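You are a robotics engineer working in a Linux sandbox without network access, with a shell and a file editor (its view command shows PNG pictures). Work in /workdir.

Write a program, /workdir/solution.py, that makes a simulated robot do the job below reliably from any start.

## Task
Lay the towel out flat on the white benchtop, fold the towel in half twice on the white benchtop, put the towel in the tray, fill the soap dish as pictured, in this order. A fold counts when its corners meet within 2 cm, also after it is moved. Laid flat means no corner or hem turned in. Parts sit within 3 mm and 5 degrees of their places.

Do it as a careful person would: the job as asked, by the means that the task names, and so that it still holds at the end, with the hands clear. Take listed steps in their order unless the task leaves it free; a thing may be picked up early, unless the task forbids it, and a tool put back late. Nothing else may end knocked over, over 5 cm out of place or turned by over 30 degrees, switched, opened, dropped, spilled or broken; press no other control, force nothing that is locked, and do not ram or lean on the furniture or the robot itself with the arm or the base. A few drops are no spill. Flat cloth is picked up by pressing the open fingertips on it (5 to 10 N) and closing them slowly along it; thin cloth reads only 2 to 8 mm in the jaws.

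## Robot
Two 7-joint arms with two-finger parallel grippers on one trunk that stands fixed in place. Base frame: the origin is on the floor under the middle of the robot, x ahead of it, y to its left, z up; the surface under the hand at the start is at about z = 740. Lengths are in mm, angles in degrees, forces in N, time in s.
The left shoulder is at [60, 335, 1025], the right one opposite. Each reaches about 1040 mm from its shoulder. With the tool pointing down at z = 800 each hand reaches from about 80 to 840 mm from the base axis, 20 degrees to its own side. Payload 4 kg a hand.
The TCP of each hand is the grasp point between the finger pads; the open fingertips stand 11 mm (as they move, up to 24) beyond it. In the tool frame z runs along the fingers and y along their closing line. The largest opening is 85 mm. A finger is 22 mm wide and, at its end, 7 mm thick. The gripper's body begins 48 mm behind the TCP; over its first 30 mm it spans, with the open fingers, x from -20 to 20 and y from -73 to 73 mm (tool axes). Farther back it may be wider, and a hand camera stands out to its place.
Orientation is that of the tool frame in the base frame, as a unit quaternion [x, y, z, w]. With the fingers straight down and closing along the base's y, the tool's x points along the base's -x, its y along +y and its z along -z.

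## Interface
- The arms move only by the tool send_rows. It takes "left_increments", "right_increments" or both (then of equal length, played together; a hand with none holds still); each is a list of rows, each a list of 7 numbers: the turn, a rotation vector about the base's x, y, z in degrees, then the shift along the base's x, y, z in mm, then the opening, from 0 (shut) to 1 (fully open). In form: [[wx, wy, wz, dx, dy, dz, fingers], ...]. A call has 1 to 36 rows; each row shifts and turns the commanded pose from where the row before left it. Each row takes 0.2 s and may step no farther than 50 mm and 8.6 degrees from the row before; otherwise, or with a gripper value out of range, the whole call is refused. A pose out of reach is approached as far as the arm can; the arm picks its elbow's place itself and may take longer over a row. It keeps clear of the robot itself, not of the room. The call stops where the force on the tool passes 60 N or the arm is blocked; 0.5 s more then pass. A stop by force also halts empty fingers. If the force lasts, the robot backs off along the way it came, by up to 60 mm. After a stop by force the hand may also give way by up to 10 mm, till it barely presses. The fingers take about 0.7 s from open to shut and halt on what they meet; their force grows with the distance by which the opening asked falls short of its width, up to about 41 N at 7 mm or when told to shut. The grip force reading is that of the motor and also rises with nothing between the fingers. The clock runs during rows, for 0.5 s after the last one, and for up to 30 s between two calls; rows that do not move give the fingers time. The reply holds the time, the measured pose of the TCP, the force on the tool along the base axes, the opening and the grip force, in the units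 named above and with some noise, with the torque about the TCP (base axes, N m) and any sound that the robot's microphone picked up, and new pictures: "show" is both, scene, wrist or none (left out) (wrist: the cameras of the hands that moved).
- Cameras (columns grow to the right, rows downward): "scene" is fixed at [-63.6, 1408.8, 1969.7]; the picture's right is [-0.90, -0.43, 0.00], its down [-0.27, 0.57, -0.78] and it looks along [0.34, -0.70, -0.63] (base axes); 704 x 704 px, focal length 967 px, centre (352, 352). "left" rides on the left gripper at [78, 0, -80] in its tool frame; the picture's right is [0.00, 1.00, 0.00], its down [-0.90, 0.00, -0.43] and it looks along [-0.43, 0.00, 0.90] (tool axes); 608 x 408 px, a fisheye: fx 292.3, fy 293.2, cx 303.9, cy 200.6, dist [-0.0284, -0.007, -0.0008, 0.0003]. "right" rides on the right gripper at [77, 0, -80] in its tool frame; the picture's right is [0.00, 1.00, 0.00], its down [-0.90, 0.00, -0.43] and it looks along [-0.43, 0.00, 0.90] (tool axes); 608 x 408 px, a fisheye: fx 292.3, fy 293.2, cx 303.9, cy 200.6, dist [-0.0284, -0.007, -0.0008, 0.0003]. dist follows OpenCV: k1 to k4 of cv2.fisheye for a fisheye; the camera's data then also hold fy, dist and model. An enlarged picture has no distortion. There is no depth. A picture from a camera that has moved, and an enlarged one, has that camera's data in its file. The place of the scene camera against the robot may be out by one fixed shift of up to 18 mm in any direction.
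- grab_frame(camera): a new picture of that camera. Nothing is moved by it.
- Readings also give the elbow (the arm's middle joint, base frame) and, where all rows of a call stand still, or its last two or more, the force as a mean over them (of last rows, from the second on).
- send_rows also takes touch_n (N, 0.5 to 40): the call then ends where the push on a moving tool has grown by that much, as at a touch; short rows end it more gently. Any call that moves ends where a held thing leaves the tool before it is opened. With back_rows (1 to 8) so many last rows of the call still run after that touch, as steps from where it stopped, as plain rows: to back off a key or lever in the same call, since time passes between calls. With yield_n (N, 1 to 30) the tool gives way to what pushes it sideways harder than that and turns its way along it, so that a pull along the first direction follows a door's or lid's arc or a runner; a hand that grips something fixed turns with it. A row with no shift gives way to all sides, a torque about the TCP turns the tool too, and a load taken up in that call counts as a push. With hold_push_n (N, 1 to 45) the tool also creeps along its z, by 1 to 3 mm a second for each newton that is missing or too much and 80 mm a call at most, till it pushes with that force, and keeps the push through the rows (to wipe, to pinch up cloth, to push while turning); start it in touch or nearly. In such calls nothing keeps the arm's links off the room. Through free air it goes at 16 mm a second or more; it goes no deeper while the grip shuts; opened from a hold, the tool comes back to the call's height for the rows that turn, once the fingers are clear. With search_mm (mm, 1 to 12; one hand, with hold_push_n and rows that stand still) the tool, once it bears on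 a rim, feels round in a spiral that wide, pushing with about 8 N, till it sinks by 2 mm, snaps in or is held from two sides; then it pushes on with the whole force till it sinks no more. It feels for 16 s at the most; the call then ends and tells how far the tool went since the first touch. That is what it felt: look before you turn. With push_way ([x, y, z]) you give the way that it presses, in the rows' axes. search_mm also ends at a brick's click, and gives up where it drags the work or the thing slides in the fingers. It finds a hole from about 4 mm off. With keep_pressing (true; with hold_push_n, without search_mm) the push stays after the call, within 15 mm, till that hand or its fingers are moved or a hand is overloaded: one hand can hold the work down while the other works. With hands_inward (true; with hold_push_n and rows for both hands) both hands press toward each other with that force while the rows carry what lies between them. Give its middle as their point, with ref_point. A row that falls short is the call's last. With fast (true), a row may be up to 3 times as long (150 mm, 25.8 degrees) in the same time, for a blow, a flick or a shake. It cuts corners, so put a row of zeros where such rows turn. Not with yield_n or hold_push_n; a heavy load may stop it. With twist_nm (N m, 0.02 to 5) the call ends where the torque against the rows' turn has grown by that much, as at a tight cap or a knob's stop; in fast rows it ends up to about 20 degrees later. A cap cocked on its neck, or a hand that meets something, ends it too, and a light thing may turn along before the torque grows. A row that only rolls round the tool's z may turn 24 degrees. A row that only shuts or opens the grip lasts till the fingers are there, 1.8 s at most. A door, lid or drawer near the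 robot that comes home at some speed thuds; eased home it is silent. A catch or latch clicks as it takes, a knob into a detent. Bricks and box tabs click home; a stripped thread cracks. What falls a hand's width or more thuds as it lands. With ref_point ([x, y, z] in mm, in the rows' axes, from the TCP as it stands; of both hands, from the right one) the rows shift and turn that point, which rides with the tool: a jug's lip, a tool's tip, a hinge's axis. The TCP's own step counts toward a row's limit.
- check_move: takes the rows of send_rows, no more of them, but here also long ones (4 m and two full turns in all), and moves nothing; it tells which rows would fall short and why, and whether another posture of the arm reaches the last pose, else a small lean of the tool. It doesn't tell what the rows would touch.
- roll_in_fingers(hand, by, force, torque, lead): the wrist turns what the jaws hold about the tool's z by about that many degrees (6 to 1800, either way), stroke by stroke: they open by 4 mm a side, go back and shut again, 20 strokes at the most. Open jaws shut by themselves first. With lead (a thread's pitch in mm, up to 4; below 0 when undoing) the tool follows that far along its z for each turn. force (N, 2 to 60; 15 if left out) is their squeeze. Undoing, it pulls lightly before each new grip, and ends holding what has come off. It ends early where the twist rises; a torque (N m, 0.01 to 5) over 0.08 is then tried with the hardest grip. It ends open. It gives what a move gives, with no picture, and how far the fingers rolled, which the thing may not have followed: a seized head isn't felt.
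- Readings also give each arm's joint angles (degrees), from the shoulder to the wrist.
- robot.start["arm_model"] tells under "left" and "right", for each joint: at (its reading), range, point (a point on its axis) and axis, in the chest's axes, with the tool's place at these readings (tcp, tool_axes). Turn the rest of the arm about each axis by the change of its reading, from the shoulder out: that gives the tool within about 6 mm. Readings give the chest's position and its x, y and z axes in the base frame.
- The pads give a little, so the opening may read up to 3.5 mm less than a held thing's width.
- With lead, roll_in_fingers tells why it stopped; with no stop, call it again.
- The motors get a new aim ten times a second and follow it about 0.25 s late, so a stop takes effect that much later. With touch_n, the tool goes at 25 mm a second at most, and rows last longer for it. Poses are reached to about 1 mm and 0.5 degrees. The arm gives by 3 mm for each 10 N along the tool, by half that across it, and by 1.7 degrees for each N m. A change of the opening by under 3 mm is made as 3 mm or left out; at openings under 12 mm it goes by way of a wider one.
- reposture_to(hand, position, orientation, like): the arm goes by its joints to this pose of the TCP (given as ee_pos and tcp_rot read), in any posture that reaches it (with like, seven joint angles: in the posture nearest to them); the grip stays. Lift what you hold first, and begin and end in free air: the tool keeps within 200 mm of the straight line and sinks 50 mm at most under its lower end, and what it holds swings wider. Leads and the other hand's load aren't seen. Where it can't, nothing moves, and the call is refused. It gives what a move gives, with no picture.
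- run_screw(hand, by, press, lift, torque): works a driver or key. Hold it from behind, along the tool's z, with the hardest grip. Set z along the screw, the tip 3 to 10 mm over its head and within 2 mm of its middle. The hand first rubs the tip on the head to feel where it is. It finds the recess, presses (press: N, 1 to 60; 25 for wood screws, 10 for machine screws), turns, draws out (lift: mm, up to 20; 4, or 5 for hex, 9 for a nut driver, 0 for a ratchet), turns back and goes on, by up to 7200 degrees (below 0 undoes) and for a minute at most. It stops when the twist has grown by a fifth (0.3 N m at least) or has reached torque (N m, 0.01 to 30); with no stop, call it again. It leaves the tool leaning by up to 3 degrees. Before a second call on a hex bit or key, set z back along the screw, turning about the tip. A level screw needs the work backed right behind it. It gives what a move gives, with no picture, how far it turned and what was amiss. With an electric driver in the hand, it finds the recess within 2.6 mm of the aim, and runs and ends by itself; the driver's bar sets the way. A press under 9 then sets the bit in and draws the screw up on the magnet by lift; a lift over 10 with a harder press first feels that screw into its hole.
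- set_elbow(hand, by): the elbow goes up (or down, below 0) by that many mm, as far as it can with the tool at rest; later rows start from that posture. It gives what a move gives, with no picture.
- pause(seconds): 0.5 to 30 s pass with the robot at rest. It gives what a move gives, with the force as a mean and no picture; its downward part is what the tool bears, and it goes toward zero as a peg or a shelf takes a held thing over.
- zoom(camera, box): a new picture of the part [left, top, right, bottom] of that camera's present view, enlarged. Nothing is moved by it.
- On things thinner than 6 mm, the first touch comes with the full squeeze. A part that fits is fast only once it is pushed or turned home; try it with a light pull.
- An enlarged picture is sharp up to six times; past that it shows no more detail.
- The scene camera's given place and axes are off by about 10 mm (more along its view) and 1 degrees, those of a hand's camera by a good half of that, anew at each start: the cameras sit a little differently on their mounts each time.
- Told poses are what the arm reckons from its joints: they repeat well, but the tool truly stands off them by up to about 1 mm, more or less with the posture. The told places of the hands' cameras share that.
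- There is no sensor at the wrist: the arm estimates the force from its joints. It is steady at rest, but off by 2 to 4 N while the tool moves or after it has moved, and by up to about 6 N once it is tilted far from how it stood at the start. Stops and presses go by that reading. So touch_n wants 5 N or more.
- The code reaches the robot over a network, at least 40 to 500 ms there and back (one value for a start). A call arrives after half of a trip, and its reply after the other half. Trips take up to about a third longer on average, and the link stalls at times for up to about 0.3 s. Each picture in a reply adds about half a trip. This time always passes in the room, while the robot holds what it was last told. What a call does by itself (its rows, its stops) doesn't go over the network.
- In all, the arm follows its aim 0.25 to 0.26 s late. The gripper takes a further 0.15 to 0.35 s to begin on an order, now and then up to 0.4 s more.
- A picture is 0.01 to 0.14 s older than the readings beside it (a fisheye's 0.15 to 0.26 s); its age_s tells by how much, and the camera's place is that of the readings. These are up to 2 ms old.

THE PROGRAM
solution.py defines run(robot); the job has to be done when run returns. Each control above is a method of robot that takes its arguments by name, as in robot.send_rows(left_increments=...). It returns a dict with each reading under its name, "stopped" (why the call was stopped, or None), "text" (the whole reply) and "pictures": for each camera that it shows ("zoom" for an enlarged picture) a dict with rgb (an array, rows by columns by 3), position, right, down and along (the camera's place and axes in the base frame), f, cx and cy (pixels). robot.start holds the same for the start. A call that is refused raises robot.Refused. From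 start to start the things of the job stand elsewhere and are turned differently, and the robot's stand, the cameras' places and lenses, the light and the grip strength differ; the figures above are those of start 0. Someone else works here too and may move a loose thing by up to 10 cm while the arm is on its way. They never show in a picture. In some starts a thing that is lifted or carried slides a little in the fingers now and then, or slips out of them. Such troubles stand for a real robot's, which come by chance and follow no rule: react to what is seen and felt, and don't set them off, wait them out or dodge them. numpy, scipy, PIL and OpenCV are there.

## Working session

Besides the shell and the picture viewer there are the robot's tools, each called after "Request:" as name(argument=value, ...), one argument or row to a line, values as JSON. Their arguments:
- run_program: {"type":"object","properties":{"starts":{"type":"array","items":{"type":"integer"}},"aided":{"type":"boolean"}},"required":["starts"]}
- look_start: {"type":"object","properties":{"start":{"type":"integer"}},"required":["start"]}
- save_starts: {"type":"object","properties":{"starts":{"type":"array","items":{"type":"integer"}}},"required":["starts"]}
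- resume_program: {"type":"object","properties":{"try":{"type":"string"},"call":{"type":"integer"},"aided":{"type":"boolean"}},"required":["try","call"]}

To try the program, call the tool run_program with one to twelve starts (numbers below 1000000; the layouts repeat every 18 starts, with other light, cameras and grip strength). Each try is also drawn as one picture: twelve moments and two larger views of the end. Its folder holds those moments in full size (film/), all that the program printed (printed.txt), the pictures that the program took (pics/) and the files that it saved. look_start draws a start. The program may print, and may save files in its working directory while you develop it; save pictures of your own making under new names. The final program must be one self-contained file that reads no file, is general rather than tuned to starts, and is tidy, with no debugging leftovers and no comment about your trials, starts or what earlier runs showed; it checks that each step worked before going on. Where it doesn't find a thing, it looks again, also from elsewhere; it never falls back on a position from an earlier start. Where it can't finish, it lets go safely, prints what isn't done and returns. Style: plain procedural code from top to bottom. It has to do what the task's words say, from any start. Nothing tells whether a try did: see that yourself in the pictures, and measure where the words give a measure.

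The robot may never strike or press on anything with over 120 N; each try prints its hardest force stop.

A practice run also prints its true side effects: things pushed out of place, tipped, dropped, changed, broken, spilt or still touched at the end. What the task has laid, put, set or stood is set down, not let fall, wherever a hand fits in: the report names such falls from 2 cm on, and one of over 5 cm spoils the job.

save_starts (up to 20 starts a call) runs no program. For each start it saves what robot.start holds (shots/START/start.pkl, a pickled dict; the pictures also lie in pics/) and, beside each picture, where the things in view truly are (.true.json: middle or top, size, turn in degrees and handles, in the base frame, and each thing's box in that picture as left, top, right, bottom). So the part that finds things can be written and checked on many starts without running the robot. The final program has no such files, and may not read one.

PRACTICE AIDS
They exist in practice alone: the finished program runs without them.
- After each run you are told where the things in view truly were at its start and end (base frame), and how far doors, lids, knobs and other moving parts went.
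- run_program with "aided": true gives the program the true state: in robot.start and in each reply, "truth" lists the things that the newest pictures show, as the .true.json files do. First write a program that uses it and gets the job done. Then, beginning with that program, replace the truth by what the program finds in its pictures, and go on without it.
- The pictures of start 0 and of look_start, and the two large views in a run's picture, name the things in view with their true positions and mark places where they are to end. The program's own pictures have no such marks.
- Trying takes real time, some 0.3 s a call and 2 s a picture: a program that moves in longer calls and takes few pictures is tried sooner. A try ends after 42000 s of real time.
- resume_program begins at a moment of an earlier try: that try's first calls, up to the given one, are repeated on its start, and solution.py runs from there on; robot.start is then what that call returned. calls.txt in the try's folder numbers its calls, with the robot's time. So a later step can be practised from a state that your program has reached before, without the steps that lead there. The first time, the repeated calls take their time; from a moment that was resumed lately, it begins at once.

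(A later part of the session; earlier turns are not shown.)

```bash
cd /workdir; cat src/d_towel.py src/e_run.py | head -420
```

```text
# ---------------------------------------------------------------- the towel

def work_middle():
    return vec(S['edge'] + 170, S['left end'] - 255)


def cloth_in(view, low):
    """Where a plan view shows the towel. In deep shade the tray's floor takes on its hue, but is far darker."""
    view = cv2.GaussianBlur(view, (0, 0), 1.0)
    cloth, glow = cloth_mask(view), view[..., 0] + 0.3 * view[..., 2]
    floor = filled(tray_outline(), low, cloth.shape) & (glow < np.median(np.r_[0, glow[cloth]]) - 0.32)
    return cloth & (floor == 0)


def see_towel(place=None, hand='right'):
    """The towel's outline, its tips and its bounding rectangle."""
    clear_view(hand)
    place = work_middle() if place is None else place
    low, high = vec(S['edge'] - 40, place[1] - 440), vec(S['edge'] + 520, place[1] + 520)
    for height in (320, 450):
        pictures = look_down(place, height, hand)
        whole, near = (plan_view(picture, low, high, 4, 1.0) for picture in pictures)
        view = np.where(np.isnan(near), whole, near)
        outline = biggest_outline(cloth_in(view, low), low, 1.0)
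        if outline is not None and cv2.contourArea(outline) > 8000:
            edges = np.hypot(*slopes(view, 1.2))
            S['towel'], S['picture'] = outline, pictures[0]
            return dict(fit_rectangle(outline), outline=outline, corners=find_corners(outline, edges[..., 2], low),
                        edges=edges.max(-1), light=np.nan_to_num(view[..., 2]), low=low)
    raise GiveUp('the towel is not to be seen')


def holds_cloth(hand):
    return S['asked'][hand] == 0 and width_of(hand) > 0.9


def check_holds(hands):
    for hand in hands:
        if not holds_cloth(hand):
            raise Mishap(f'the {hand} hand does not hold the towel')


def pinch(spots, height, leans=None):
    """Press open fingertips on the cloth and close them. A spot is (place, yaw, opening, slide while closing)."""
    other = {hand: next((spots[h][0] for h in spots if h != hand), None) for hand in spots}
    level = leans is None
    leans = leans or {hand: lean_at(hand, spots[hand][0], other[hand]) for hand in spots}
    goals = {hand: (vec(*place, height), yaw, leans[hand], width, level)
             for hand, (place, yaw, width, _) in spots.items()}
    if len(spots) == 2 and length(other['left'] - other['right']) < 170:
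        travel({hand: (tip + vec(0, 70 * SIDE[hand], 60), *rest) for hand, (tip, *rest) in goals.items()}, clear=90)
        move({hand: [(*hand_pose(hand, *goal), None)] for hand, goal in goals.items()}, step=30)
    else:
        travel(goals, clear=90)
    for hand in spots:
        for _ in range(3):
            shift([hand], vec(0, 0, -4 - tip_of(hand)[2]), step=5, touch_n=6)
            if tip_of(hand)[2] < 22:
                break
    shut = {hand: [(pose(hand)[0] + vec(*spots[hand][3], 0), None, 0)] for hand in spots}
    if move(shut, rows=7, rest=2, hold_push_n=12, push_way=DOWN):
        grip(spots, 0, rows=2, rest=2)
    check_holds(spots)


def corner_spot(hand, corner, way, later_turn=0.0, deeper=0.0):
    """How to pinch a corner with the fingers closing along the hem that runs the given way."""
    hem = max(corner['legs'], key=lambda leg: leg @ way)
    inward = across(hem) * np.sign(across(hem) @ corner['inward'])
    width = PINCH + deeper
    place = corner['point'] + hem * (6 + width / 2) + inward * (INSET + deeper / 2)
    return place, yaw_to_close(hand, place, hem, later_turn), width, hem * (width / 2 - 3)


def carry(stations, step=45.0, **options):
    """Take held cloth through stations, each a dict of hand: (tip, yaw)."""
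    paths = {hand: [] for hand in stations[0]}
    for station in stations:
        for hand, (tip, yaw) in station.items():
            other = next((station[h][0] for h in station if h != hand), None)
            paths[hand].append((*hand_pose(hand, tip, yaw, lean_at(hand, tip, other)), None))
    stopped = move(paths, step, **options)
    check_holds(paths)
    return stopped


def release(hands, outward=0):
    """Open and rise. With outward, the hands part as they open, which smooths out what they had gathered."""
    slide = PINCH / 2 * outward
    move({hand: [(pose(hand)[0] + [0, SIDE[hand] * slide, 0], None, PINCH + 4)] for hand in hands},
         rows=5, rest=1)
    shift(hands, vec(0, 0, 50), step=20)


def clear_view(looking):
    """The hand that is not looking goes out of the way, unless it holds the towel."""
    for hand in HANDS:
        if hand != looking and not holds_cloth(hand) and length(tip_of(hand) - parked(hand)[0]) > 50:
            travel({hand: parked(hand)})


def laying_curve(hang, drag, last):
    """The path that keeps hanging cloth taut as it lands: how far the grip is from its goal, and how high."""
    curve = [(hang + drag, hang + 5)]
    for share in (0.03, 0.1, 0.2, 0.35, 0.5, 0.7):
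        pull, hanging = 0.8 * share * hang, (1 - share) * hang
        ahead = share * hang + pull * np.arcsinh(hanging / pull)
        height = np.hypot(hanging, pull) - pull
        curve.append((hang - ahead + drag * height / hang, max(height, last + 8)))
    return curve + [(0, last)]


def draw_flat(holds, way, hang, drag, last=7.0):
    """Lower hanging cloth while drawing it along way. A hold is a hand's last place and its yaw."""
    def station(back, height):
        return {hand: (vec(*(place - way * back), height), yaw) for hand, (place, yaw) in holds.items()}

    carry([station(hang + drag + 15, hang + 55), station(hang + drag + 15, hang + 30)], 35)
    carry([station(*point) for point in laying_curve(hang, drag, last)], 30)


def farthest_tip(towel, place):
    return max(towel['corners'], key=lambda corner: length(corner['point'] - place) + 25 * corner['sure'])


def draw_out(corner, deeper):
    """Hang the towel from the left hand and draw it out, so that its lowest corner lies bare. The hand holds on."""
    travel({'right': parked('right')})
    sideways = across(corner['point'] - SHOULDER['left'][:2])
    hem = max(corner['legs'], key=lambda leg: abs(leg @ sideways))
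    pinch({'left': corner_spot('left', corner, hem, deeper=deeper)}, 65)
    start, yaw, middle = tip_of('left'), yaw_of('left'), work_middle()
    carry([{'left': (start + [0, 0, 60], yaw)}, {'left': (vec(*(start[:2] + middle) / 2, 260), yaw)},
           {'left': (vec(*middle, 500), 150)}])
    draw_flat({'left': (vec(middle[0], S['left end'] + 130), 150)}, vec(0, 1), DIAGONAL - 30, 85, last=42)


def lay_by_two(hang, way, widest, top):
    """Hang the towel from both hands, pull it taut between them, and draw it out along way."""
    left, right = tip_of('left')[:2], tip_of('right')[:2]
    start, bearing = (left + right) / 2, heading(left - right)
    turn = wrap(90 - bearing)
    yaws = {hand: yaw_of(hand) for hand in HANDS}
    slack = min(length(left - right), widest - 40) - 15

    def holds(middle, share, apart):
        return {hand: (middle + SIDE[hand] * apart / 2 * along(bearing + turn * share), yaws[hand] + turn * share)
                for hand in HANDS}

    def station(middle, height, share):
        return {hand: (vec(*place, height), yaw) for hand, (place, yaw) in holds(middle, share, slack).items()}

    carry([station(start, 60, 0), station((start + work_middle()) / 2, top / 2, 0)]
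          + [station(work_middle(), top, share) for share in np.linspace(0, 1, 2 + int(abs(turn) / 30))])
    taut = shift(['right'], vec(0, slack - widest, 0), step=5, touch_n=6)
    span = length(tip_of('left') - tip_of('right')) - (14 if taut else 0)
    end = vec(S['edge'] + (300 if way[0] > 0 else 317 - hang), work_middle()[1])
    draw_flat(holds(end, 1, span), way, hang, 100 if way[0] > 0 else 35)
    return span


def spread(corners, places):
    """Pinch these ends of a long hem (the left hand may hold its end already) and lay the towel out from it."""
    hem = unit(places['left'] - places['right'])
    turn = wrap(90 - heading(hem))
    surest = max(corners.values(), key=lambda corner: corner['sure'])
    way = vec(np.sign(across(hem) @ surest['inward']), 0)
    top = SHORT + 40 if len(corners) == 2 and min(c['sure'] for c in corners.values()) > 0.3 else 440
    pinch({hand: corner_spot(hand, corner, -SIDE[hand] * hem, turn) for hand, corner in corners.items()}, 25)
    lay_by_two(SHORT - INSET, way, LONG - 45, top)
    S['drawn'], S['let go'] = way[0], tip_of('left')[:2]
    release(HANDS, 1)


def untangle(towel, misses):
    """Find a corner, then the one opposite, then one next to them, and lay the towel out by a long hem."""
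    tips = [corner for corner in towel['corners'] if within_grasp(corner)]
    near = [corner for corner in tips if length(corner['point'] - SHOULDER['left'][:2]) < 830] or tips
    tail = max(near, key=lambda corner: corner['sure'] + 0.0005 * corner['point'][1]
               - 0.4 * (length(corner['point'] - S['let go']) < 80))
    deeper = min(8 * misses, 24)
    if is_stack(towel):
        tail = max(tips, key=lambda corner: corner['point'] @ S['loose'])
        deeper = max(deeper, 16)
    for _ in range(3):
        if holds_cloth('left'):
            release(['left'])
        draw_out(tail, deeper)
        held, deeper = tip_of('left')[:2], min(8 * misses, 24)
        tail = farthest_tip(see_towel(), held)
        if not within_grasp(tail) or length(tail['point'] - held) < 200:
            draw_back()
            return
        if length(tail['point'] - held) > 385:
            break
    pinch({'right': corner_spot('right', tail, unit(held - tail['point']))}, 25)
    lay_by_two(240, vec(-1, 0), DIAGONAL - 48, 380)
    held, other = tip_of('left')[:2], tip_of('right')[:2]
    release(['right'])
    towel = see_towel()
    tips = [corner for corner in towel['corners'] if corner['sure'] > 0.25 and corner['point'][0] > held[0] + 110]

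    def hem_end(corner):
        return max((held, other), key=lambda end: length(end - corner['point']))

    apex = max(tips, key=lambda c: edge_share(towel, c['point'], hem_end(c)) + 0.2 * c['sure'], default=None)
    if apex and hem_end(apex) is held:
        spread({'right': apex}, {'left': held, 'right': apex['point']})
        return
    S['let go'] = held
    release(['left'])
    if apex:
        tail = min(towel['corners'], key=lambda c: length(c['point'] - other + (0, 30)) - 130 * c['sure'])
        spread({'left': apex, 'right': tail}, {'left': apex['point'], 'right': tail['point']})


def four_corners(towel):
    """The tips nearest to the corners of the bounding rectangle, in turn round it, starting along a long side."""
    u, v = towel['way'] * towel['size'][1] / 2, across(towel['way']) * towel['size'][0] / 2
    return [min(towel['corners'], key=lambda corner: length(corner['point'] - towel['middle'] - place))
            for place in (u + v, v - u, -u - v, u - v)]


def is_flat(towel):
    corners = four_corners(towel)
    sides = [length(a['point'] - b['point']) for a, b in zip(corners, corners[1:] + corners[:1])]
    return (cv2.contourArea(towel['outline']) > 0.935 * SHORT * LONG and all(c['square'] for c in corners)
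            and all(0.92 * full < side < full + 8 for side, full in zip(sides, (LONG, SHORT) * 2)))


def within_grasp(corner):
    """Whether a corner lies on the bare bench, with room for the fingers beside the tray."""
    return (S['edge'] + 2 < corner['point'][0] < S['edge'] + 370
            and depth_in(tray_outline(), corner['point'] + 30 * corner['inward']) < -45)


def best_hem(towel):
    """The two bare corners that most surely end a long hem, by hand, or None. The hem held last is second best."""
    corners = [corner for corner in towel['corners'] if within_grasp(corner)]
    hems = []
    for a in corners:
        for b in corners:
            hem = a['point'] - b['point']
            straight = min(max(leg @ unit(hem) * sign for leg in c['legs']) for c, sign in ((a, -1), (b, 1)))
            if hem[1] > 0 and straight > 0.93 and LONG - 45 < length(hem) < LONG + 6:
                fresh = (a['inward'][0] + b['inward'][0]) * S['drawn'] > 0
                bare = min(edge_share(towel, a['point'], b['point']), edge_share(towel, b['point'], a['point']))
                hems.append((min(a['sure'], b['sure']) * bare ** 3 * (2.5 if fresh else 1), {'left': a, 'right': b}))
    merit, hem = max(hems, key=lambda hem: hem[0], default=(0, None))
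    return hem if merit > 0.2 and cv2.contourArea(towel['outline']) > 0.65 * SHORT * LONG else None


def draw_back():
    """Lift what the left hand holds clear of the tray, lay it down in the working place and let go."""
    place, yaw = tip_of('left')[:2], yaw_of('left')
    travel({'right': parked('right')})
    carry([{'left': (vec(*place, 240), yaw)}, {'left': (vec(*(work_middle() + (0, 100)), 400), 180)}], 30)
    draw_flat({'left': (work_middle() - (0, 80), 180)}, vec(0, -1), 300, 0, last=25)
    S['let go'] = tip_of('left')[:2]
    release(['left'])


def fetch_towel(towel):
    """Take the towel by its middle, well away from the tray's walls, to the working place."""
    def room(point):
        from_walls = abs(depth_in(tray_outline(), point))
        return min(depth_in(towel['outline'], point), from_walls - 25, point[0] - S['edge'] - 20)

    place = max((towel['middle'] + (dx, dy) for dx in range(-150, 151, 10) for dy in range(-150, 151, 10)), key=room)
    travel({'right': parked('right')})
    pinch({'left': (place, 180, 60, vec(0, 0))}, 65)
    draw_back()


def put_towel_down():
    """After a mishap: whichever hands still hold the towel lay it on the bench and let go."""
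    holding = [hand for hand in ('right', 'left') if holds_cloth(hand)]
    for hand in ('right', 'left'):
        if hand not in holding:
            grip([hand], 50, rows=2)
            unwind(hand)
    if holding:
        middle = np.mean([tip_of(hand) for hand in holding], axis=0)
        if middle[2] > 30 or middle[1] > S['left end']:
            shift(holding, vec(0, 0, max(0, 120 - middle[2])), step=30, touch_n=25)
            shift(holding, vec(*(work_middle() - middle[:2]), 0), step=30, touch_n=25)
            shift(holding, vec(0, 0, 30 - min(tip_of(hand)[2] for hand in holding)), step=30, touch_n=25)
        with suppress(Mishap):
            release(holding)
    for hand in holding:
        unwind(hand)


# ---------------------------------------------------------------- folding

def drop_hem(hands, way, opening):
    """Let a pinched hem unroll along way: the hind fingers stay where they are while the jaws open."""
    move({hand: [(pose(hand)[0] + vec(*way * (opening - width_of(hand)) / 2, 3), None, opening)] for hand in hands},
         rows=6, rest=1)
    shift(hands, vec(*way * 6, 55), step=12)


def turn_over(starts, goals, way, yaws, depth, leans=None):
    """Pinch a hem so deep with both hands, and turn it over along way until the hands are at their goals.

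    The hind fingers scoop the hem from the bench.
    With leans it is a double hem, which the left hand takes at the crease.
    """
    scoop = {'left': 0 if leans else 7, 'right': 7}
    widths = {hand: depth - 4 + scoop[hand] for hand in HANDS}
    pinch({hand: (starts[hand] + way * (depth - width / 2), yaws[hand], width, way * (width / 2 - 4))
           for hand, width in widths.items()}, 20, leans and {hand: leans[hand] - way * scoop[hand] for hand in HANDS})
    starts = {hand: tip_of(hand)[:2] for hand in HANDS}
    top = 0.45 * length(goals['left'] - starts['left']) + 10

    def station(hand, share, height):
        lean = leans[hand] + way * LEAD[hand] * share if leans else vec(0, 0)
        place = starts[hand] + (goals[hand] - starts[hand]) * share
        return (*hand_pose(hand, vec(*place, height), yaws[hand], lean, level=not leans), None)

    rise, fall = ((0.04, 40), (0.25, 0.8 * top), (0.5, top)), ((0.75, 0.7 * top), (0.95, 38), (1, 18))
    for arc, step in ((rise, 25), (fall, 20)):
        move({hand: [station(hand, *point) for point in arc] for hand in HANDS}, step)
        check_holds(HANDS)


def lies_square(towel):
    """Whether the flat towel lies with its long hems along the bench's front, and with room round them."""
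    depths = [corner['point'][0] - S['edge'] for corner in four_corners(towel)]
    return abs(towel['way'][0]) < 0.26 and 0 < min(depths) and max(depths) < 350


def fold_lengthwise(towel):
    """Turn the near hem over onto the far one."""
    corners = sorted((corner['point'] for corner in four_corners(towel)), key=lambda point: point[0])
    near, far = (sorted(pair, key=lambda point: point[1]) for pair in (corners[:2], corners[2:]))
    hem, far_hem = unit(near[1] - near[0]), unit(far[1] - far[0])
    way = -across(far_hem)
    half, far_half = length(near[1] - near[0]) / 2 - 18, max(length(far[1] - far[0]), LONG - 8) / 2 - 24.5
    starts = {hand: np.mean(near, 0) + hem * SIDE[hand] * half for hand in HANDS}
    goals = {hand: np.mean(far, 0) + far_hem * (SIDE[hand] * far_half - SHEAR) - way * SHORT_OF['first'][hand]
             for hand in HANDS}
    turn_over(starts, goals, way, {hand: yaw_to_close(hand, starts[hand], way) for hand in HANDS}, 28)
    grip(HANDS, 34, rows=5, rest=1)
    move({hand: [(pose(hand)[0] - pose(hand)[1].apply([0, 0, 60]), None, None)] for hand in HANDS}, 12)
    move({hand: [(pose(hand)[0] + vec(-40, 40 * SIDE[hand], 50), None, None)] for hand in HANDS})


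def folding_room(middle, leans):
    """By how much both arms, leaning so, reach a strip that lies here, and the left wrist clears the right shoulder."""
    margins = []
    for hand in HANDS:
        for y, lead in ((175, 0), (-190, LEAD[hand])):
            fingers = Rotation.from_rotvec([lead, leans[hand], 0], degrees=True).apply(DOWN)
            position = vec(*(middle + (-53 * SIDE[hand], y)), BENCH + 10) - 25 * fingers
            margins.append(reach_margin(hand, position, fingers))
            if hand == 'left':
                margins.append(length((position - 310 * fingers - SHOULDER['right'])[:2]) - 215)
    return min(margins)


def folding_leans(middle):
    """How far each wrist leans away from the robot for the second fold. They lean apart to make room for each other."""
    choices = [{'right': far, 'left': far - apart} for apart in (34, 26) for far in (6, 10, 3, 0, -3, 14, 18)]
    return max(choices, key=lambda leans: min(folding_room(middle, leans), 12))


def folding_place():
    """Where the strip is to lie: near the front edge and the tray, as far as both arms have room there."""
    def merit(place):
        leans = folding_leans(place)
        return min(folding_room(place, leans), 12) - abs(leans['right'] - 6) / 4 - abs(leans['left'] + 28) / 4

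    nearest = vec(S['edge'] + 92, S['left end'] - 220)
    return max((nearest + (dx, -dy) for dy in range(0, 100, 10) for dx in range(0, 79, 13)), key=merit)


def press_on(spots):
    """Set open fingertips on the folded towel. A spot is (place, yaw, opening)."""
    travel({hand: (vec(*place, 40), yaw, lean_at(hand, place), width, True)
            for hand, (place, yaw, width) in spots.items()}, clear=75)
    for hand in spots:
        if not shift([hand], vec(0, 0, -44), step=5, touch_n=6):
            raise Mishap(f'the {hand} hand feels nothing under it')


def slide_towel(places, goals, way, turn=0.0):
    """Press on the towel at places, with the fingers open along way, and slide it over the bench."""
    press_on({hand: (place, yaw_to_close(hand, place, way), 70) for hand, place in places.items()})
    spin = Rotation.from_euler('z', turn, degrees=True)
    move({hand: [(pose(hand)[0] + vec(*(goals[hand] - place), 0), spin * pose(hand)[1], None)]
          for hand, place in places.items()}, step=12, hold_push_n=5, push_way=DOWN)
    with suppress(Mishap):  # Cloth that bulged between the fingers may stop the call as it falls back.
        shift(places, vec(0, 0, 80), step=20)


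def slide_strip(towel):
    way = towel['way'] * np.sign(towel['way'][1])
    slide_towel({hand: towel['middle'] + SIDE[hand] * way * 140 for hand in HANDS},
                {hand: folding_place() + (0, SIDE[hand] * 140) for hand in HANDS}, way, 90 - heading(way))


def line_end(towel, start, way):
    """Where a line from a point on the towel leaves its outline."""
    points = start + np.arange(0, 420.0)[:, None] * way
    return ([start] + [point for point in points if depth_in(towel['outline'], point) > 0])[-1]


def fold_across(towel):
    """Turn the strip's left end over onto its right end: the right hand at the loose hems, the left at the crease."""
    way = -towel['way'] * np.sign(towel['way'][1])

    def end(hand, lengthwise):
        outward = -SIDE[hand] * across(way)
        return line_end(towel, line_end(towel, towel['middle'] + lengthwise * 165, outward) - outward * 22, lengthwise)

    leans = folding_leans(towel['middle'])
    S['loose'] = unit(way + across(way))
```

```bash
cd /workdir; cat src/d_towel.py src/e_run.py | tail -n +421; cat dev/stage.py; head -60 src/a_vision.py
```

```text
    turn_over({hand: end(hand, -way) for hand in HANDS},
              {hand: end(hand, way) - way * SHORT_OF['second'][hand] + across(way) * OUTWARD for hand in HANDS},
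              way, {hand: 270 + heading(way) for hand in HANDS}, 48,
              {hand: across(way) * leans[hand] for hand in HANDS})
    drop_hem(HANDS, way, 52)
    away = {hand: vec(*(-60 * way - 20 * SIDE[hand] * across(way)), 30) for hand in HANDS}
    move({hand: [(pose(hand)[0] + away[hand], None, None)] for hand in HANDS})


# ---------------------------------------------------------------- the tray

def loading_place():
    """Where the twice folded towel is to lie for the left hand to take it."""
    return vec(S['edge'] + 100, S['left end'] - 130)


def corner_toward(towel, way):
    """The folded towel's corner that lies this way from its middle, and the ways of its long and short side there."""
    u, v = (side * np.sign(side @ way) for side in (towel['way'], across(towel['way'])))
    return towel['middle'] + u * towel['size'][1] / 2 + v * towel['size'][0] / 2, u, v


def corners_meet(towel, way, within=MEET, aside=MEET):
    """Whether the layers at one corner are seen to end within so far of each other, and so far crosswise."""
    corner, u, v = corner_toward(towel, way)
    ends = layer_ends(towel, corner, u, v)
    return max(length(a - b) for a in ends for b in ends) < within and np.ptp(ends @ v) < aside


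def ends_meet(towel):
    """Look straight down on each end of the strip: whether the two corners there meet."""
    return all(corners_meet(see_towel(corner_toward(towel, way)[0]), way, within, STAGGER)
               for way, within in ((vec(1, 1), MEET), (vec(1, -1), STAGGER + 2)))


def tray_in_picture():
    return find_tray(S['picture'], S['tray'][0] - 300, S['tray'][0] + 300) or S['tray']


def see_tray():
    """Look at the tray, and at the towel in or beside it."""
    towel = see_towel(S['tray'][0] - (60, 180))
    S['tray'] = tray_in_picture()
    return towel


def see_work():
    """Look at the towel. The working place lies beside the tray: where that has been moved, room is made anew."""
    towel = see_tray() if S['towel at'] == 'tray' else see_towel()
    if length(tray_in_picture()[0] - S['tray'][0]) > 25:
        see_tray()
    if abs(tray_outline()[:, 1].min() - S['left end']) > 20:
        S['left end'] = float(tray_outline()[:, 1].min())
        find_parts()
        make_room()
    S['towel at'] = 'bench'
    return towel


def scoop_stack(hind, outward, yaw, lean):
    """One finger holds the folded towel down at hind; the other slides over the bench and curls up all four hems."""
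    def station(width):
        slant = min(20, np.degrees(np.arcsin(13 / (width + 7))))
        turn = hand_pose('left', vec(*hind, 0), yaw, lean + outward * slant)[1]
        axes = turn.as_matrix()
        drop = (width / 2 + 7) * abs(axes[2, 1]) + 11 * abs(axes[2, 0])
        return vec(*(hind + outward * width / 2), BENCH + drop) - axes[:, 2] * finger_reach(width), turn

    travel({'right': parked('right')})
    wide = SCOOP + 4
    travel({'left': (vec(*(hind + outward * wide / 2), 50), yaw, lean + outward * 10, wide, False)}, clear=75)
    position, turn = station(wide)
    move({'left': [(position + [0, 0, 22], turn, None)]}, 15)
    shift(['left'], vec(0, 0, -27), step=5, touch_n=6)
    sunk = vec(0, 0, pose('left')[0][2] - position[2])
    path = []
    for width in np.linspace(wide, 0, 16)[1:]:
        position, turn = station(max(width, 14))
        path.append((position + sunk, turn, width))
    if move({'left': path}, rest=2, hold_push_n=12, push_way=DOWN):
        grip(['left'], 0, rows=3, rest=2)
    check_holds(['left'])


def put_in_tray(towel, thinnest):
    """Take the towel by the middle of its open hems and draw it into the tray.

    Tells whether the jaws, reading thinnest or more, held all its layers until it lay there.
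    """
    corner, way, crosswise = corner_toward(towel, S['loose'])
    see_tray()
    middle, bearing = S['tray']
    turn = wrap(bearing - heading(way))
    hind = corner - SCOOP * way - 68 * crosswise
    yaw = yaw_to_close('left', hind, way, turn)
    scoop_stack(hind, way, yaw, -crosswise * np.interp(length(hind - SHOULDER['left'][:2]), (570, 660), (0, 18)))
    place = tip_of('left')[:2]

    def station(place, height, share=0.0):
        return (*hand_pose('left', vec(*place, height), yaw + turn * share, -8 * share * along(bearing)), None)

    move({'left': [station(place, 30), station(place - way * 35, 90)]}, 15)
    thickness = width_of('left')
    if thickness < thinnest:
        move({'left': [station(place - way * 5, 50), station(place + way * 10, 24)]}, 15)
        drop_hem(['left'], way, SCOOP + 8)
        return False
    learn_white(photo(None, 'left'), corner + 70 * way - 45, corner + 70 * way + 45)
    S['towel at'] = 'tray'
    u, v = (along(heading(side) + turn) for side in (way, crosswise))
    end = middle + (99 - SCOOP) * u + 10 * v
    start = end - u * 150
    move({'left': [station(place - way * 80, 150), station(place - way * 100, 225),
                   station((place - way * 100 + start) / 2, 230, 0.5), station(start, 225, 1)]}, 25)
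    check_holds(['left'])
    move({'left': [station(end - u * back, height + 12, 1) for back, height in laying_curve(206 - SCOOP, 8, 19)]}, 20)
    lost = thickness - width_of('left')
    drop_hem(['left'], u, SCOOP + 8)
    S['loose'] = unit(u + v)
    return lost < 2.2


def is_neat(towel, shortest, longest, stagger):
    """Whether the towel is a well filled rectangle with sides between these, and no hem further in than stagger."""
    return (np.all(shortest < towel['size']) and np.all(towel['size'] < longest) and hem_depth(towel) < stagger
            and cv2.contourArea(towel['outline']) > 0.8 * np.prod(towel['size']))


def is_strip(towel):
    return is_neat(towel, (144, 385), (174, 420), 31)


def is_stack(towel):
    return is_neat(towel, (140, 170), (182, 226), 34)


def clear_of_tray(towel):
    tray = tray_outline()
    return max(depth_in(tray, point) for point in towel['outline'][::10]) < 0


def lies_folded_in_tray(within):
    towel = see_towel(S['tray'][0] + 60 * S['loose'], 'left')
    middle, bearing = tray_in_picture()
    reach = np.abs((towel['outline'] - middle) @ np.c_[along(bearing), across(along(bearing))]).max(0)
    return np.all(reach < (138, 113)) and is_stack(towel) and corners_meet(towel, S['loose'], within)


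def put_towel_away():
    """Look at the towel and do the step that it is ready for. A step that went wrong leads back to laying it flat."""
    folds, misses = 0, 0
    spare = 3.0  # Lower layers may lie hidden, so what is seen and felt must at first be better than asked.
    for _ in range(ROUNDS):
        try:
            if misses:
                put_towel_down()
            towel = see_work()
            if misses >= 3:
                folds = 0
            if folds == 2 and is_stack(towel):
                towel = see_towel(corner_toward(towel, S['loose'])[0])
                if not corners_meet(towel, S['loose']):
                    folds = 0
            if not any(within_grasp(corner) for corner in towel['corners']):
                folds = 0
                fetch_towel(towel)
            elif folds == 2 and is_stack(towel) and clear_of_tray(towel):
                if length(towel['middle'] - loading_place()) > 45:
                    slide_towel({'right': towel['middle']}, {'right': loading_place()}, towel['way'])
                elif put_in_tray(towel, FOUR_LAYERS + spare / 2) and lies_folded_in_tray(MEET - spare):
                    return
                else:
                    folds, spare = 0, spare / 2
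            elif folds >= 1 and is_strip(towel):
                if abs(towel['way'][0]) > 0.15 or length(towel['middle'] - folding_place()) > 25:
                    slide_strip(towel)
                elif ends_meet(towel):
                    folds = 2
                    fold_across(towel)
                else:
                    folds = 0
            elif is_flat(towel) and lies_square(towel) and misses < 3:
                folds = 1
                fold_lengthwise(towel)
            else:
                folds = 0
                hem = best_hem(towel)
                if hem:
                    spread(hem, {hand: corner['point'] for hand, corner in hem.items()})
                else:
                    untangle(towel, misses)
            misses = 0
        except Mishap:
            misses += 1
    raise GiveUp('the towel is not folded and in the tray')


# ---------------------------------------------------------------- the job

def get_ready():
    take_posture('left', parked('left'))
    take_posture('right', (vec(450, -200, 400), 180, vec(-13, 0), 85, False))
    survey()
    find_parts()
    calibrate()
    survey()
    S['left end'] = float(tray_outline()[:, 1].min())
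    find_parts()
    S['dish home'] = S['parts']['dish']


def stand_clear():
    """Set down whatever is still held and take the hands away."""
    try:
        if S['held']:
            empty_hand()
        if any(holds_cloth(hand) for hand in HANDS):
            put_towel_down()
        travel({hand: parked(hand) for hand in HANDS})
    except (Mishap, S['robot'].Refused) as trouble:
        print('The hands could not be taken clear:', trouble)


def run(robot):
    S.clear()
    S.update({'robot': robot, 'reply': robot.start, 'asked': {hand: 85.0 for hand in HANDS},
              'mount': {hand: np.zeros(6) for hand in HANDS}, 'white': {hand: np.zeros(2) for hand in HANDS},
              'edge': 1000.0, 'parts': {}, 'fitted': [], 'held': None, 'towel at': 'bench',
              'drawn': -1, 'let go': vec(0, 0), 'loose': vec(1, -1)})
    to_do = ['towel', *FILLING]
    try:
        get_ready()
        make_room()
        put_towel_away()
        to_do.remove('towel')
        put_dish_back()
        for name in FILLING:
            fit_part(name)
            to_do.remove(name)
    except (GiveUp, Mishap, robot.Refused) as trouble:
        print(f"Stopped: {trouble}. Not in place: {', '.join(to_do)}.")
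    stand_clear()
import sys,re,glob,numpy as np
np.set_printoptions(suppress=True,precision=0,linewidth=220)
def corners(l): return np.array(eval(re.search(r'(\(\(.*?\)\))',l.split('true')[-1]).group(1)),float)
def f(v): return '(%3.0f,%3.0f)'%tuple(v)
def spread(C): return max(np.linalg.norm(a[:2]-b[:2]) for a in C for b in C)
for run in sys.argv[1:]:
  for d in sorted(glob.glob('runs/%s*'%run)):
    L=open(d+'/log.txt').read().split('\n'); ids=None
    for i,l in enumerate(L):
        nxt=lambda: next((x for x in L[i:] if 'VIEW' in x and 'true ((' in x),None)
        prv=lambda: corners([x for x in L[:i] if 'VIEW' in x][-1])
        if '> fold_lengthwise' in l:
            C=prv(); o=np.argsort(C[:,0]); (T1,T0),(B1,B0)=sorted(o[:2],key=lambda k:-C[k,1]),sorted(o[2:],key=lambda k:-C[k,1]); ids=(B0,T0,T1,B1)
            if not nxt(): continue
            A=corners(nxt()); w=(A[B1]-A[B0])[:2]; w/=np.linalg.norm(w); M=np.array([[w[1],-w[0]],-w])
            print(d[5:],'hems near %.0f far %.0f'%(np.linalg.norm(C[T1]-C[T0]),np.linalg.norm(C[B1]-C[B0])),'F1 (x,-y) T1-B1',f(M@(A[T1]-A[B1])[:2]),'T0-B0',f(M@(A[T0]-A[B0])[:2]))
        if ids and '> fold_across' in l and nxt():
            A=prv(); w=(A[B1]-A[B0])[:2]; w/=np.linalg.norm(w); M=np.array([[w[1],-w[0]],-w]); pre='T1-B1'+f(M@(A[T1]-A[B1])[:2])+' T0-B0'+f(M@(A[T0]-A[B0])[:2])
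            A=corners(nxt()); print('     F2 from',pre,'-> B0,T1,B1 - T0',*[f(M@(A[k]-A[T0])[:2]) for k in (B0,T1,B1)],'spread %.0f'%spread(A))
        if ids and '> put_in_tray' in l:
            j=next((k for k in range(i,len(L)) if 'lies_folded' in L[k] or 'layer_left_behind () -> True' in L[k]),None)
            if j is None or 'layer' in L[j]: continue
            way=np.array(eval(re.search(r'way:(\(.*?\))',l).group(1))); way*=-np.sign(way[1]); M=np.array([[-way[1],way[0]],way]); A=prv()
            print('         before tray',*[f(M@(A[k]-A[T0])[:2]) for k in (B0,T1,B1)],'spread %.0f'%spread(A),end=' ')
            import pickle; j=max(k for k in range(j) if 'VIEW' in L[k])+1; v=int(re.search(r'VIEW (\d+)',L[j-1]).group(1)); est=[x for x in L[j:j+3] if 'SPREAD' in x]; b=np.radians(pickle.load(open(d+'/v%02d.pkl'%v,'rb'))['tray'][1]); way=np.array([np.cos(b),np.sin(b)]); M=np.array([[-way[1],way[0]],way]); A=corners(L[j-1])
            print(' in tray',*[f(M@(A[k]-A[T0])[:2]) for k in (B0,T1,B1)],'spread %.0f'%spread(A),'est',est[0].split()[-1] if est else '')
"""Lay the towel flat, fold it twice, put it in the tray, then fill the soap dish.

Lengths are in mm and angles in degrees, in the base frame. A "tip" is the lowest point of
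the shut fingers. The right hand's camera does the measuring; the left one checks the tray.
"""
from contextlib import suppress

import cv2
import numpy as np
from scipy.optimize import least_squares
from scipy.spatial.transform import Rotation

BENCH = 740.0
SHORT, LONG, DIAGONAL = 300.0, 400.0, 500.0
PINCH, INSET = 36.0, 14.0  # The opening for pinching a corner, and how far inside the hem.
# A pinched hem turns over as it lands, so the fingers stop short of where it is to lie.
SHORT_OF = {'first': {'left': 30.5, 'right': 25.0}, 'second': {'left': 42.0, 'right': 34.5}}
SHEAR = 6.5  # The first fold is laid this far aside: the outer layer of the second has the longer way round.
OUTWARD = 4.0  # The second fold is laid this far toward the loose hems: it creeps back toward the crease.
LEAD = {'left': 0.0, 'right': 8.0}  # How far a wrist leans the way of the second fold by its end.
SCOOP = 68.0  # How far inside its open hems the twice folded towel is taken.
FOUR_LAYERS = 10.4  # The least that the jaws read with all four layers between them.
MEET = 20.0  # How far apart the corners of a fold may lie.
STAGGER = 9.5  # How far the first fold's layers may be off, since the second one hides them.
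ROUNDS = 110
DOWN = [0, 0, -1]
HANDS = ('left', 'right')
SIDE = {'left': 1, 'right': -1}
SHOULDER = {'left': np.array([60.0, 335, 1025]), 'right': np.array([60.0, -335, 1025])}
# Of each part: radius and height of the rim that it shows from above, its tint against the bench,
# the width that is gripped, how far the jaws squeeze it and how high their tips stand on it,
# how far it enters the dish's mouth before it is let go, and how high its foot sits in the dish.
PARTS = {
    'soap': dict(radius=24.0, height=16, rim=15, tint=(0.36, 1.05), grip=48, squeeze=4, hold=7, enters=7, seat=27),
    'grid': dict(radius=29.0, height=12, rim=12, tint=(0.27, 0.42), grip=58, squeeze=4, hold=5.5, enters=5.5, seat=5),
    'loofah': dict(radius=27.2, height=10, rim=8, tint=(0, 0.16), grip=49, squeeze=7, hold=2.5, enters=3.5, seat=17),
    'dish': dict(radius=35.0, height=50, rim=50, tint=(-0.55, -0.05), grip=70, squeeze=5, hold=25),
    'lid': dict(radius=35.0, height=29, rim=8, tint=(-0.55, -0.05), grip=20, squeeze=6, hold=16, enters=5, seat=45),
}
FILLING = ('grid', 'loofah', 'soap', 'lid')

# What the program knows: the robot, its last reply, the openings asked, the camera's correction.
S = {}


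class Mishap(Exception):
    """A move or a grip went wrong; the step may be tried again."""


class GiveUp(Exception):
    """A step cannot be finished."""


# ---------------------------------------------------------------- geometry

def vec(*values):
    return np.array(values, float)


def length(v):
```

```bash
cd /workdir; for d in runs/057_start*; do echo "== $d"; grep -h "DROP soap" $d/log.txt | sed 's/^[^D]*DROP soap//' | awk '{printf "%s(%s,%s) ", $1,$2,$3} END {print ""}'; done; python3 dev/stage.py 057; grep -h "EXP\|PAT" runs/057_start4[89]/log.txt | cut -c1-260
```

```text
== runs/057_start48
C(0.77,-5.33) D(0.72,-4.50) A(0.65,-3.60) B(3.31,12.84) C(1.05,-7.14) 
== runs/057_start49
C(-0.80,-0.06) D(-0.92,0.62) A(0.42,0.31) B(0.20,1.04) C(-6.58,13.14) D(-0.70,-0.06) A(-1.70,-0.25) B(0.11,2.53) 
== runs/057_start50
D(0.22,0.20) A(2.55,-13.00) B(0.98,2.79) C(1.26,-4.56) A(0.08,0.46) B(0.62,-0.49) C(1.16,-0.28) 
== runs/057_start51
D(-1.16,0.26) A(-3.52,2.54) B(1.95,13.31) C(-1.52,-0.14) D(-2.91,5.24) A(-1.10,0.38) B(-0.74,-1.11) C(-1.75,0.69) 
== runs/057_start52
A(-0.29,-0.14) B(0.44,-1.44) C(0.05,-0.96) D(0.89,-5.43) A(2.24,13.06) 
== runs/057_start53
A(1.09,-5.46) B(-0.08,-2.21) C(-1.08,-5.48) D(-1.41,-0.02) A(6.82,1.29) B(-1.57,-0.80) C(-0.44,-0.07) D(-0.50,0.72) 
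== runs/057_start54
A(-2.24,4.00) B(0.54,0.23) C(0.15,0.06) D(0.35,-0.21) A(-1.78,0.10) B(-0.24,0.24) C(4.20,5.88) D(-0.15,0.21) 
== runs/057_start55
A(0.83,1.07) C(5.52,-12.23) D(0.56,6.46) A(0.63,0.22) B(-0.85,14.10) C(0.72,1.52) D(0.87,0.36) 
== runs/057_start56
B(0.16,5.96) C(0.08,0.04) D(8.10,-12.47) A(0.46,0.12) B(0.38,0.15) C(1.08,-0.41) D(6.48,-6.38) A(-0.53,-0.68) B(-9.41,-4.09) C(0.49,-0.40) D(1.55,2.61) A(1.25,-0.72) 
== runs/057_start57
B(1.73,0.28) C(0.48,0.71) D(0.14,1.23) A(-11.25,3.08) 
== runs/057_start58
C(-0.48,0.24) D(0.44,-0.46) A(-0.12,0.51) B(-1.75,1.46) C(1.08,-0.15) D(-0.12,0.44) A(0.22,0.06) B(-0.04,-0.37) 
== runs/057_start59
C(-0.27,-0.72) D(-0.54,-0.33) A(-0.18,-0.09) B(-0.35,-0.27) C(0.03,0.10) D(-0.14,0.90) A(-0.24,-0.46) B(-0.17,11.36) 
057_start48 hems near 397 far 387 F1 (x,-y) T1-B1 ( -2, 10) T0-B0 (  4, -2)
     F2 from T1-B1( -2, 10) T0-B0(  4, -2) -> B0,T1,B1 - T0 ( -5,  2) ( -7, 12) ( -6,  0) spread 14
         before tray ( -5,  2) ( -8, 12) ( -6,  0) spread 14  in tray ( -0, -4) ( -2,  2) (  1, -4) spread 6 est 6.4
057_start49 hems near 398 far 380 F1 (x,-y) T1-B1 (  5, 15) T0-B0 ( -3,  2)
     F2 from T1-B1(  6, 15) T0-B0( -3,  2) -> B0,T1,B1 - T0 (  1, -2) (  1,  3) ( -4,  2) spread 6
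         before tray (  0, -1) (  1,  4) ( -5,  2) spread 6  in tray (  6,-16) ( 10,-11) (  6,-12) spread 17 est 16.5
057_start50 hems near 382 far 397 F1 (x,-y) T1-B1 (  4, 16) T0-B0 (  1,  1)
     F2 from T1-B1(  5, 15) T0-B0(  1,  0) -> B0,T1,B1 - T0 ( -2, -1) ( -2,  9) ( -7, -0) spread 10
         before tray ( -2, -2) ( -2,  8) ( -6, -1) spread 10  in tray (  1, -9) (  3, -4) ( -1, -9) spread 9 est 9.7
057_start51 hems near 396 far 382 F1 (x,-y) T1-B1 (  2, 13) T0-B0 (  3,  2)
     F2 from T1-B1(  0, 14) T0-B0(  3,  2) -> B0,T1,B1 - T0 ( -3, -2) ( -4, 14) ( -1,  6) spread 16
         before tray ( -3, -2) ( -4, 13) ( -0,  5) spread 15  in tray (  4, -5) (  0,  2) (  5, -5) spread 8 est 9.8
057_start52 hems near 398 far 385 F1 (x,-y) T1-B1 ( -1, 16) T0-B0 (  0,  0)
     F2 from T1-B1( -0, 16) T0-B0(  0,  0) -> B0,T1,B1 - T0 (  0, -1) ( -1, 10) ( -2,  8) spread 11
         before tray (  0, -1) ( -2, 10) ( -1,  8) spread 11  in tray (  9,-10) (  5, -1) (  6, -3) spread 14 est 5.8
057_start53 hems near 384 far 396 F1 (x,-y) T1-B1 (  2, 14) T0-B0 ( -0,  1)
     F2 from T1-B1(  1, 15) T0-B0( -0,  1) -> B0,T1,B1 - T0 (  0, -1) ( -3,  8) ( -2, -0) spread 9
         before tray ( -0, -1) ( -3,  9) ( -1,  0) spread 10  in tray (  2, -6) (  6, -8) (  6,-11) spread 12 est 14.1
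057_start54 hems near 397 far 387 F1 (x,-y) T1-B1 ( -2, 11) T0-B0 (  1, -3)
     F2 from T1-B1( -3, 11) T0-B0(  1, -3) -> B0,T1,B1 - T0 ( -6,  3) ( -3,  7) ( -0,-10) spread 17
         before tray ( -5,  2) ( -3,  7) (  1,-10) spread 17  in tray (  6, -1) (  5, -5) (  9,-22) spread 24 est 25.9
057_start55 hems near 396 far 381 F1 (x,-y) T1-B1 (  2, 14) T0-B0 (  1,  0)
     F2 from T1-B1( -0, 14) T0-B0(  1,  0) -> B0,T1,B1 - T0 ( -1, -1) (  1,  9) (  4,  1) spread 10
         before tray (  0,  0) ( -0, 10) (  5,  1) spread 10  in tray ( -2,  3) (  4,  9) ( 11,  4) spread 14 est 12.1
057_start56 hems near 396 far 379 F1 (x,-y) T1-B1 (  1,  9) T0-B0 (  2,  1)
     F2 from T1-B1(  0, 10) T0-B0(  1,  2) -> B0,T1,B1 - T0 ( -2, -1) ( -2, 12) ( -2,  1) spread 13
         before tray ( -2, -2) ( -3, 12) ( -3, -0) spread 14  in tray (  4, -6) (  2,  3) (  1,-12) spread 15 est 16.0
057_start57 hems near 396 far 384 F1 (x,-y) T1-B1 ( -4, 18) T0-B0 (  0, -3)
     F2 from T1-B1( -3, 18) T0-B0( -1, -2) -> B0,T1,B1 - T0 (  1,  3) ( -3, 15) ( -1, 17) spread 17
         before tray (  1,  3) ( -3, 15) ( -2, 17) spread 17  in tray (  6,  2) (  2,  7) (  3,  9) spread 10 est 2.00
057_start58 hems near 397 far 378 F1 (x,-y) T1-B1 (  2, 12) T0-B0 ( -2,  5)
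     F2 from T1-B1(  2, 12) T0-B0( -3,  5) -> B0,T1,B1 - T0 (  1, -4) (  2,  8) ( -1,  4) spread 12
         before tray (  1, -5) (  2,  8) ( -1,  4) spread 13  in tray (  8,-12) ( 11, -4) (  7, -6) spread 14 est 5.7
057_start59 hems near 398 far 387 F1 (x,-y) T1-B1 ( -2, 13) T0-B0 (  3, -4)
     F2 from T1-B1( -3, 13) T0-B0(  3, -4) -> B0,T1,B1 - T0 ( -6,  3) ( -6,  7) ( -4, -1) spread 9
         before tray ( -6,  3) ( -6,  8) ( -3, -1) spread 10  in tray ( -3, -1) ( -5,  9) (  1, -7) spread 16 est 18.0
 519.0 #205 lies_folded EXP 0 ((728,277,760),(727,279,755),(723,280,749),(723,281,773)) top (719,283) stack True next 9 6
 525.6 #207 PAT at (708,278,19.1) 19.1 (1.00,-0.30,4.9)
 530.5 #210 lies_folded EXP 1 ((728,278,760),(727,279,755),(722,280,749),(724,281,772)) top (720,283) stack True next 9 12
 538.8 #213 PAT at (710,277,16.3) 18.9 (-2.70,0.40,11.0)
 543.6 #216 lies_folded EXP 2 ((729,279,760),(727,280,755),(723,281,749),(725,282,772)) top (721,283) stack True next 25 12
 551.9 #219 PAT at (691,268,16.6) 19.1 (-0.80,0.80,11.9)
 556.8 #222 lies_folded EXP 3 ((729,278,760),(728,280,755),(723,281,749),(724,282,774)) top (720,283) stack True next 0 0
 426.7 #183 lies_folded EXP 0 ((660,276,768),(656,278,749),(667,265,753),(663,279,759)) top (665,275) stack True next 22 6
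 432.3 #185 PAT at (636,266,19.6) 19.6 (-0.50,-0.40,3.8)
 436.8 #188 lies_folded EXP 1 ((661,277,767),(656,278,749),(667,265,753),(663,279,759)) top (667,277) stack True next 9 6
 442.4 #190 PAT at (655,273,18.7) 18.7 (-0.30,-1.10,3.6)
 446.8 #193 lies_folded EXP 2 ((661,278,767),(656,278,749),(668,265,753),(663,279,759)) top (669,278) stack True next 4 12
 454.4 #196 PAT at (666,276,12.8) 15.2 (0.20,1.10,12.2)
 458.9 #199 lies_folded EXP 3 ((664,278,766),(655,278,749),(666,265,752),(663,279,759)) top (671,276) stack True next 0 0
```

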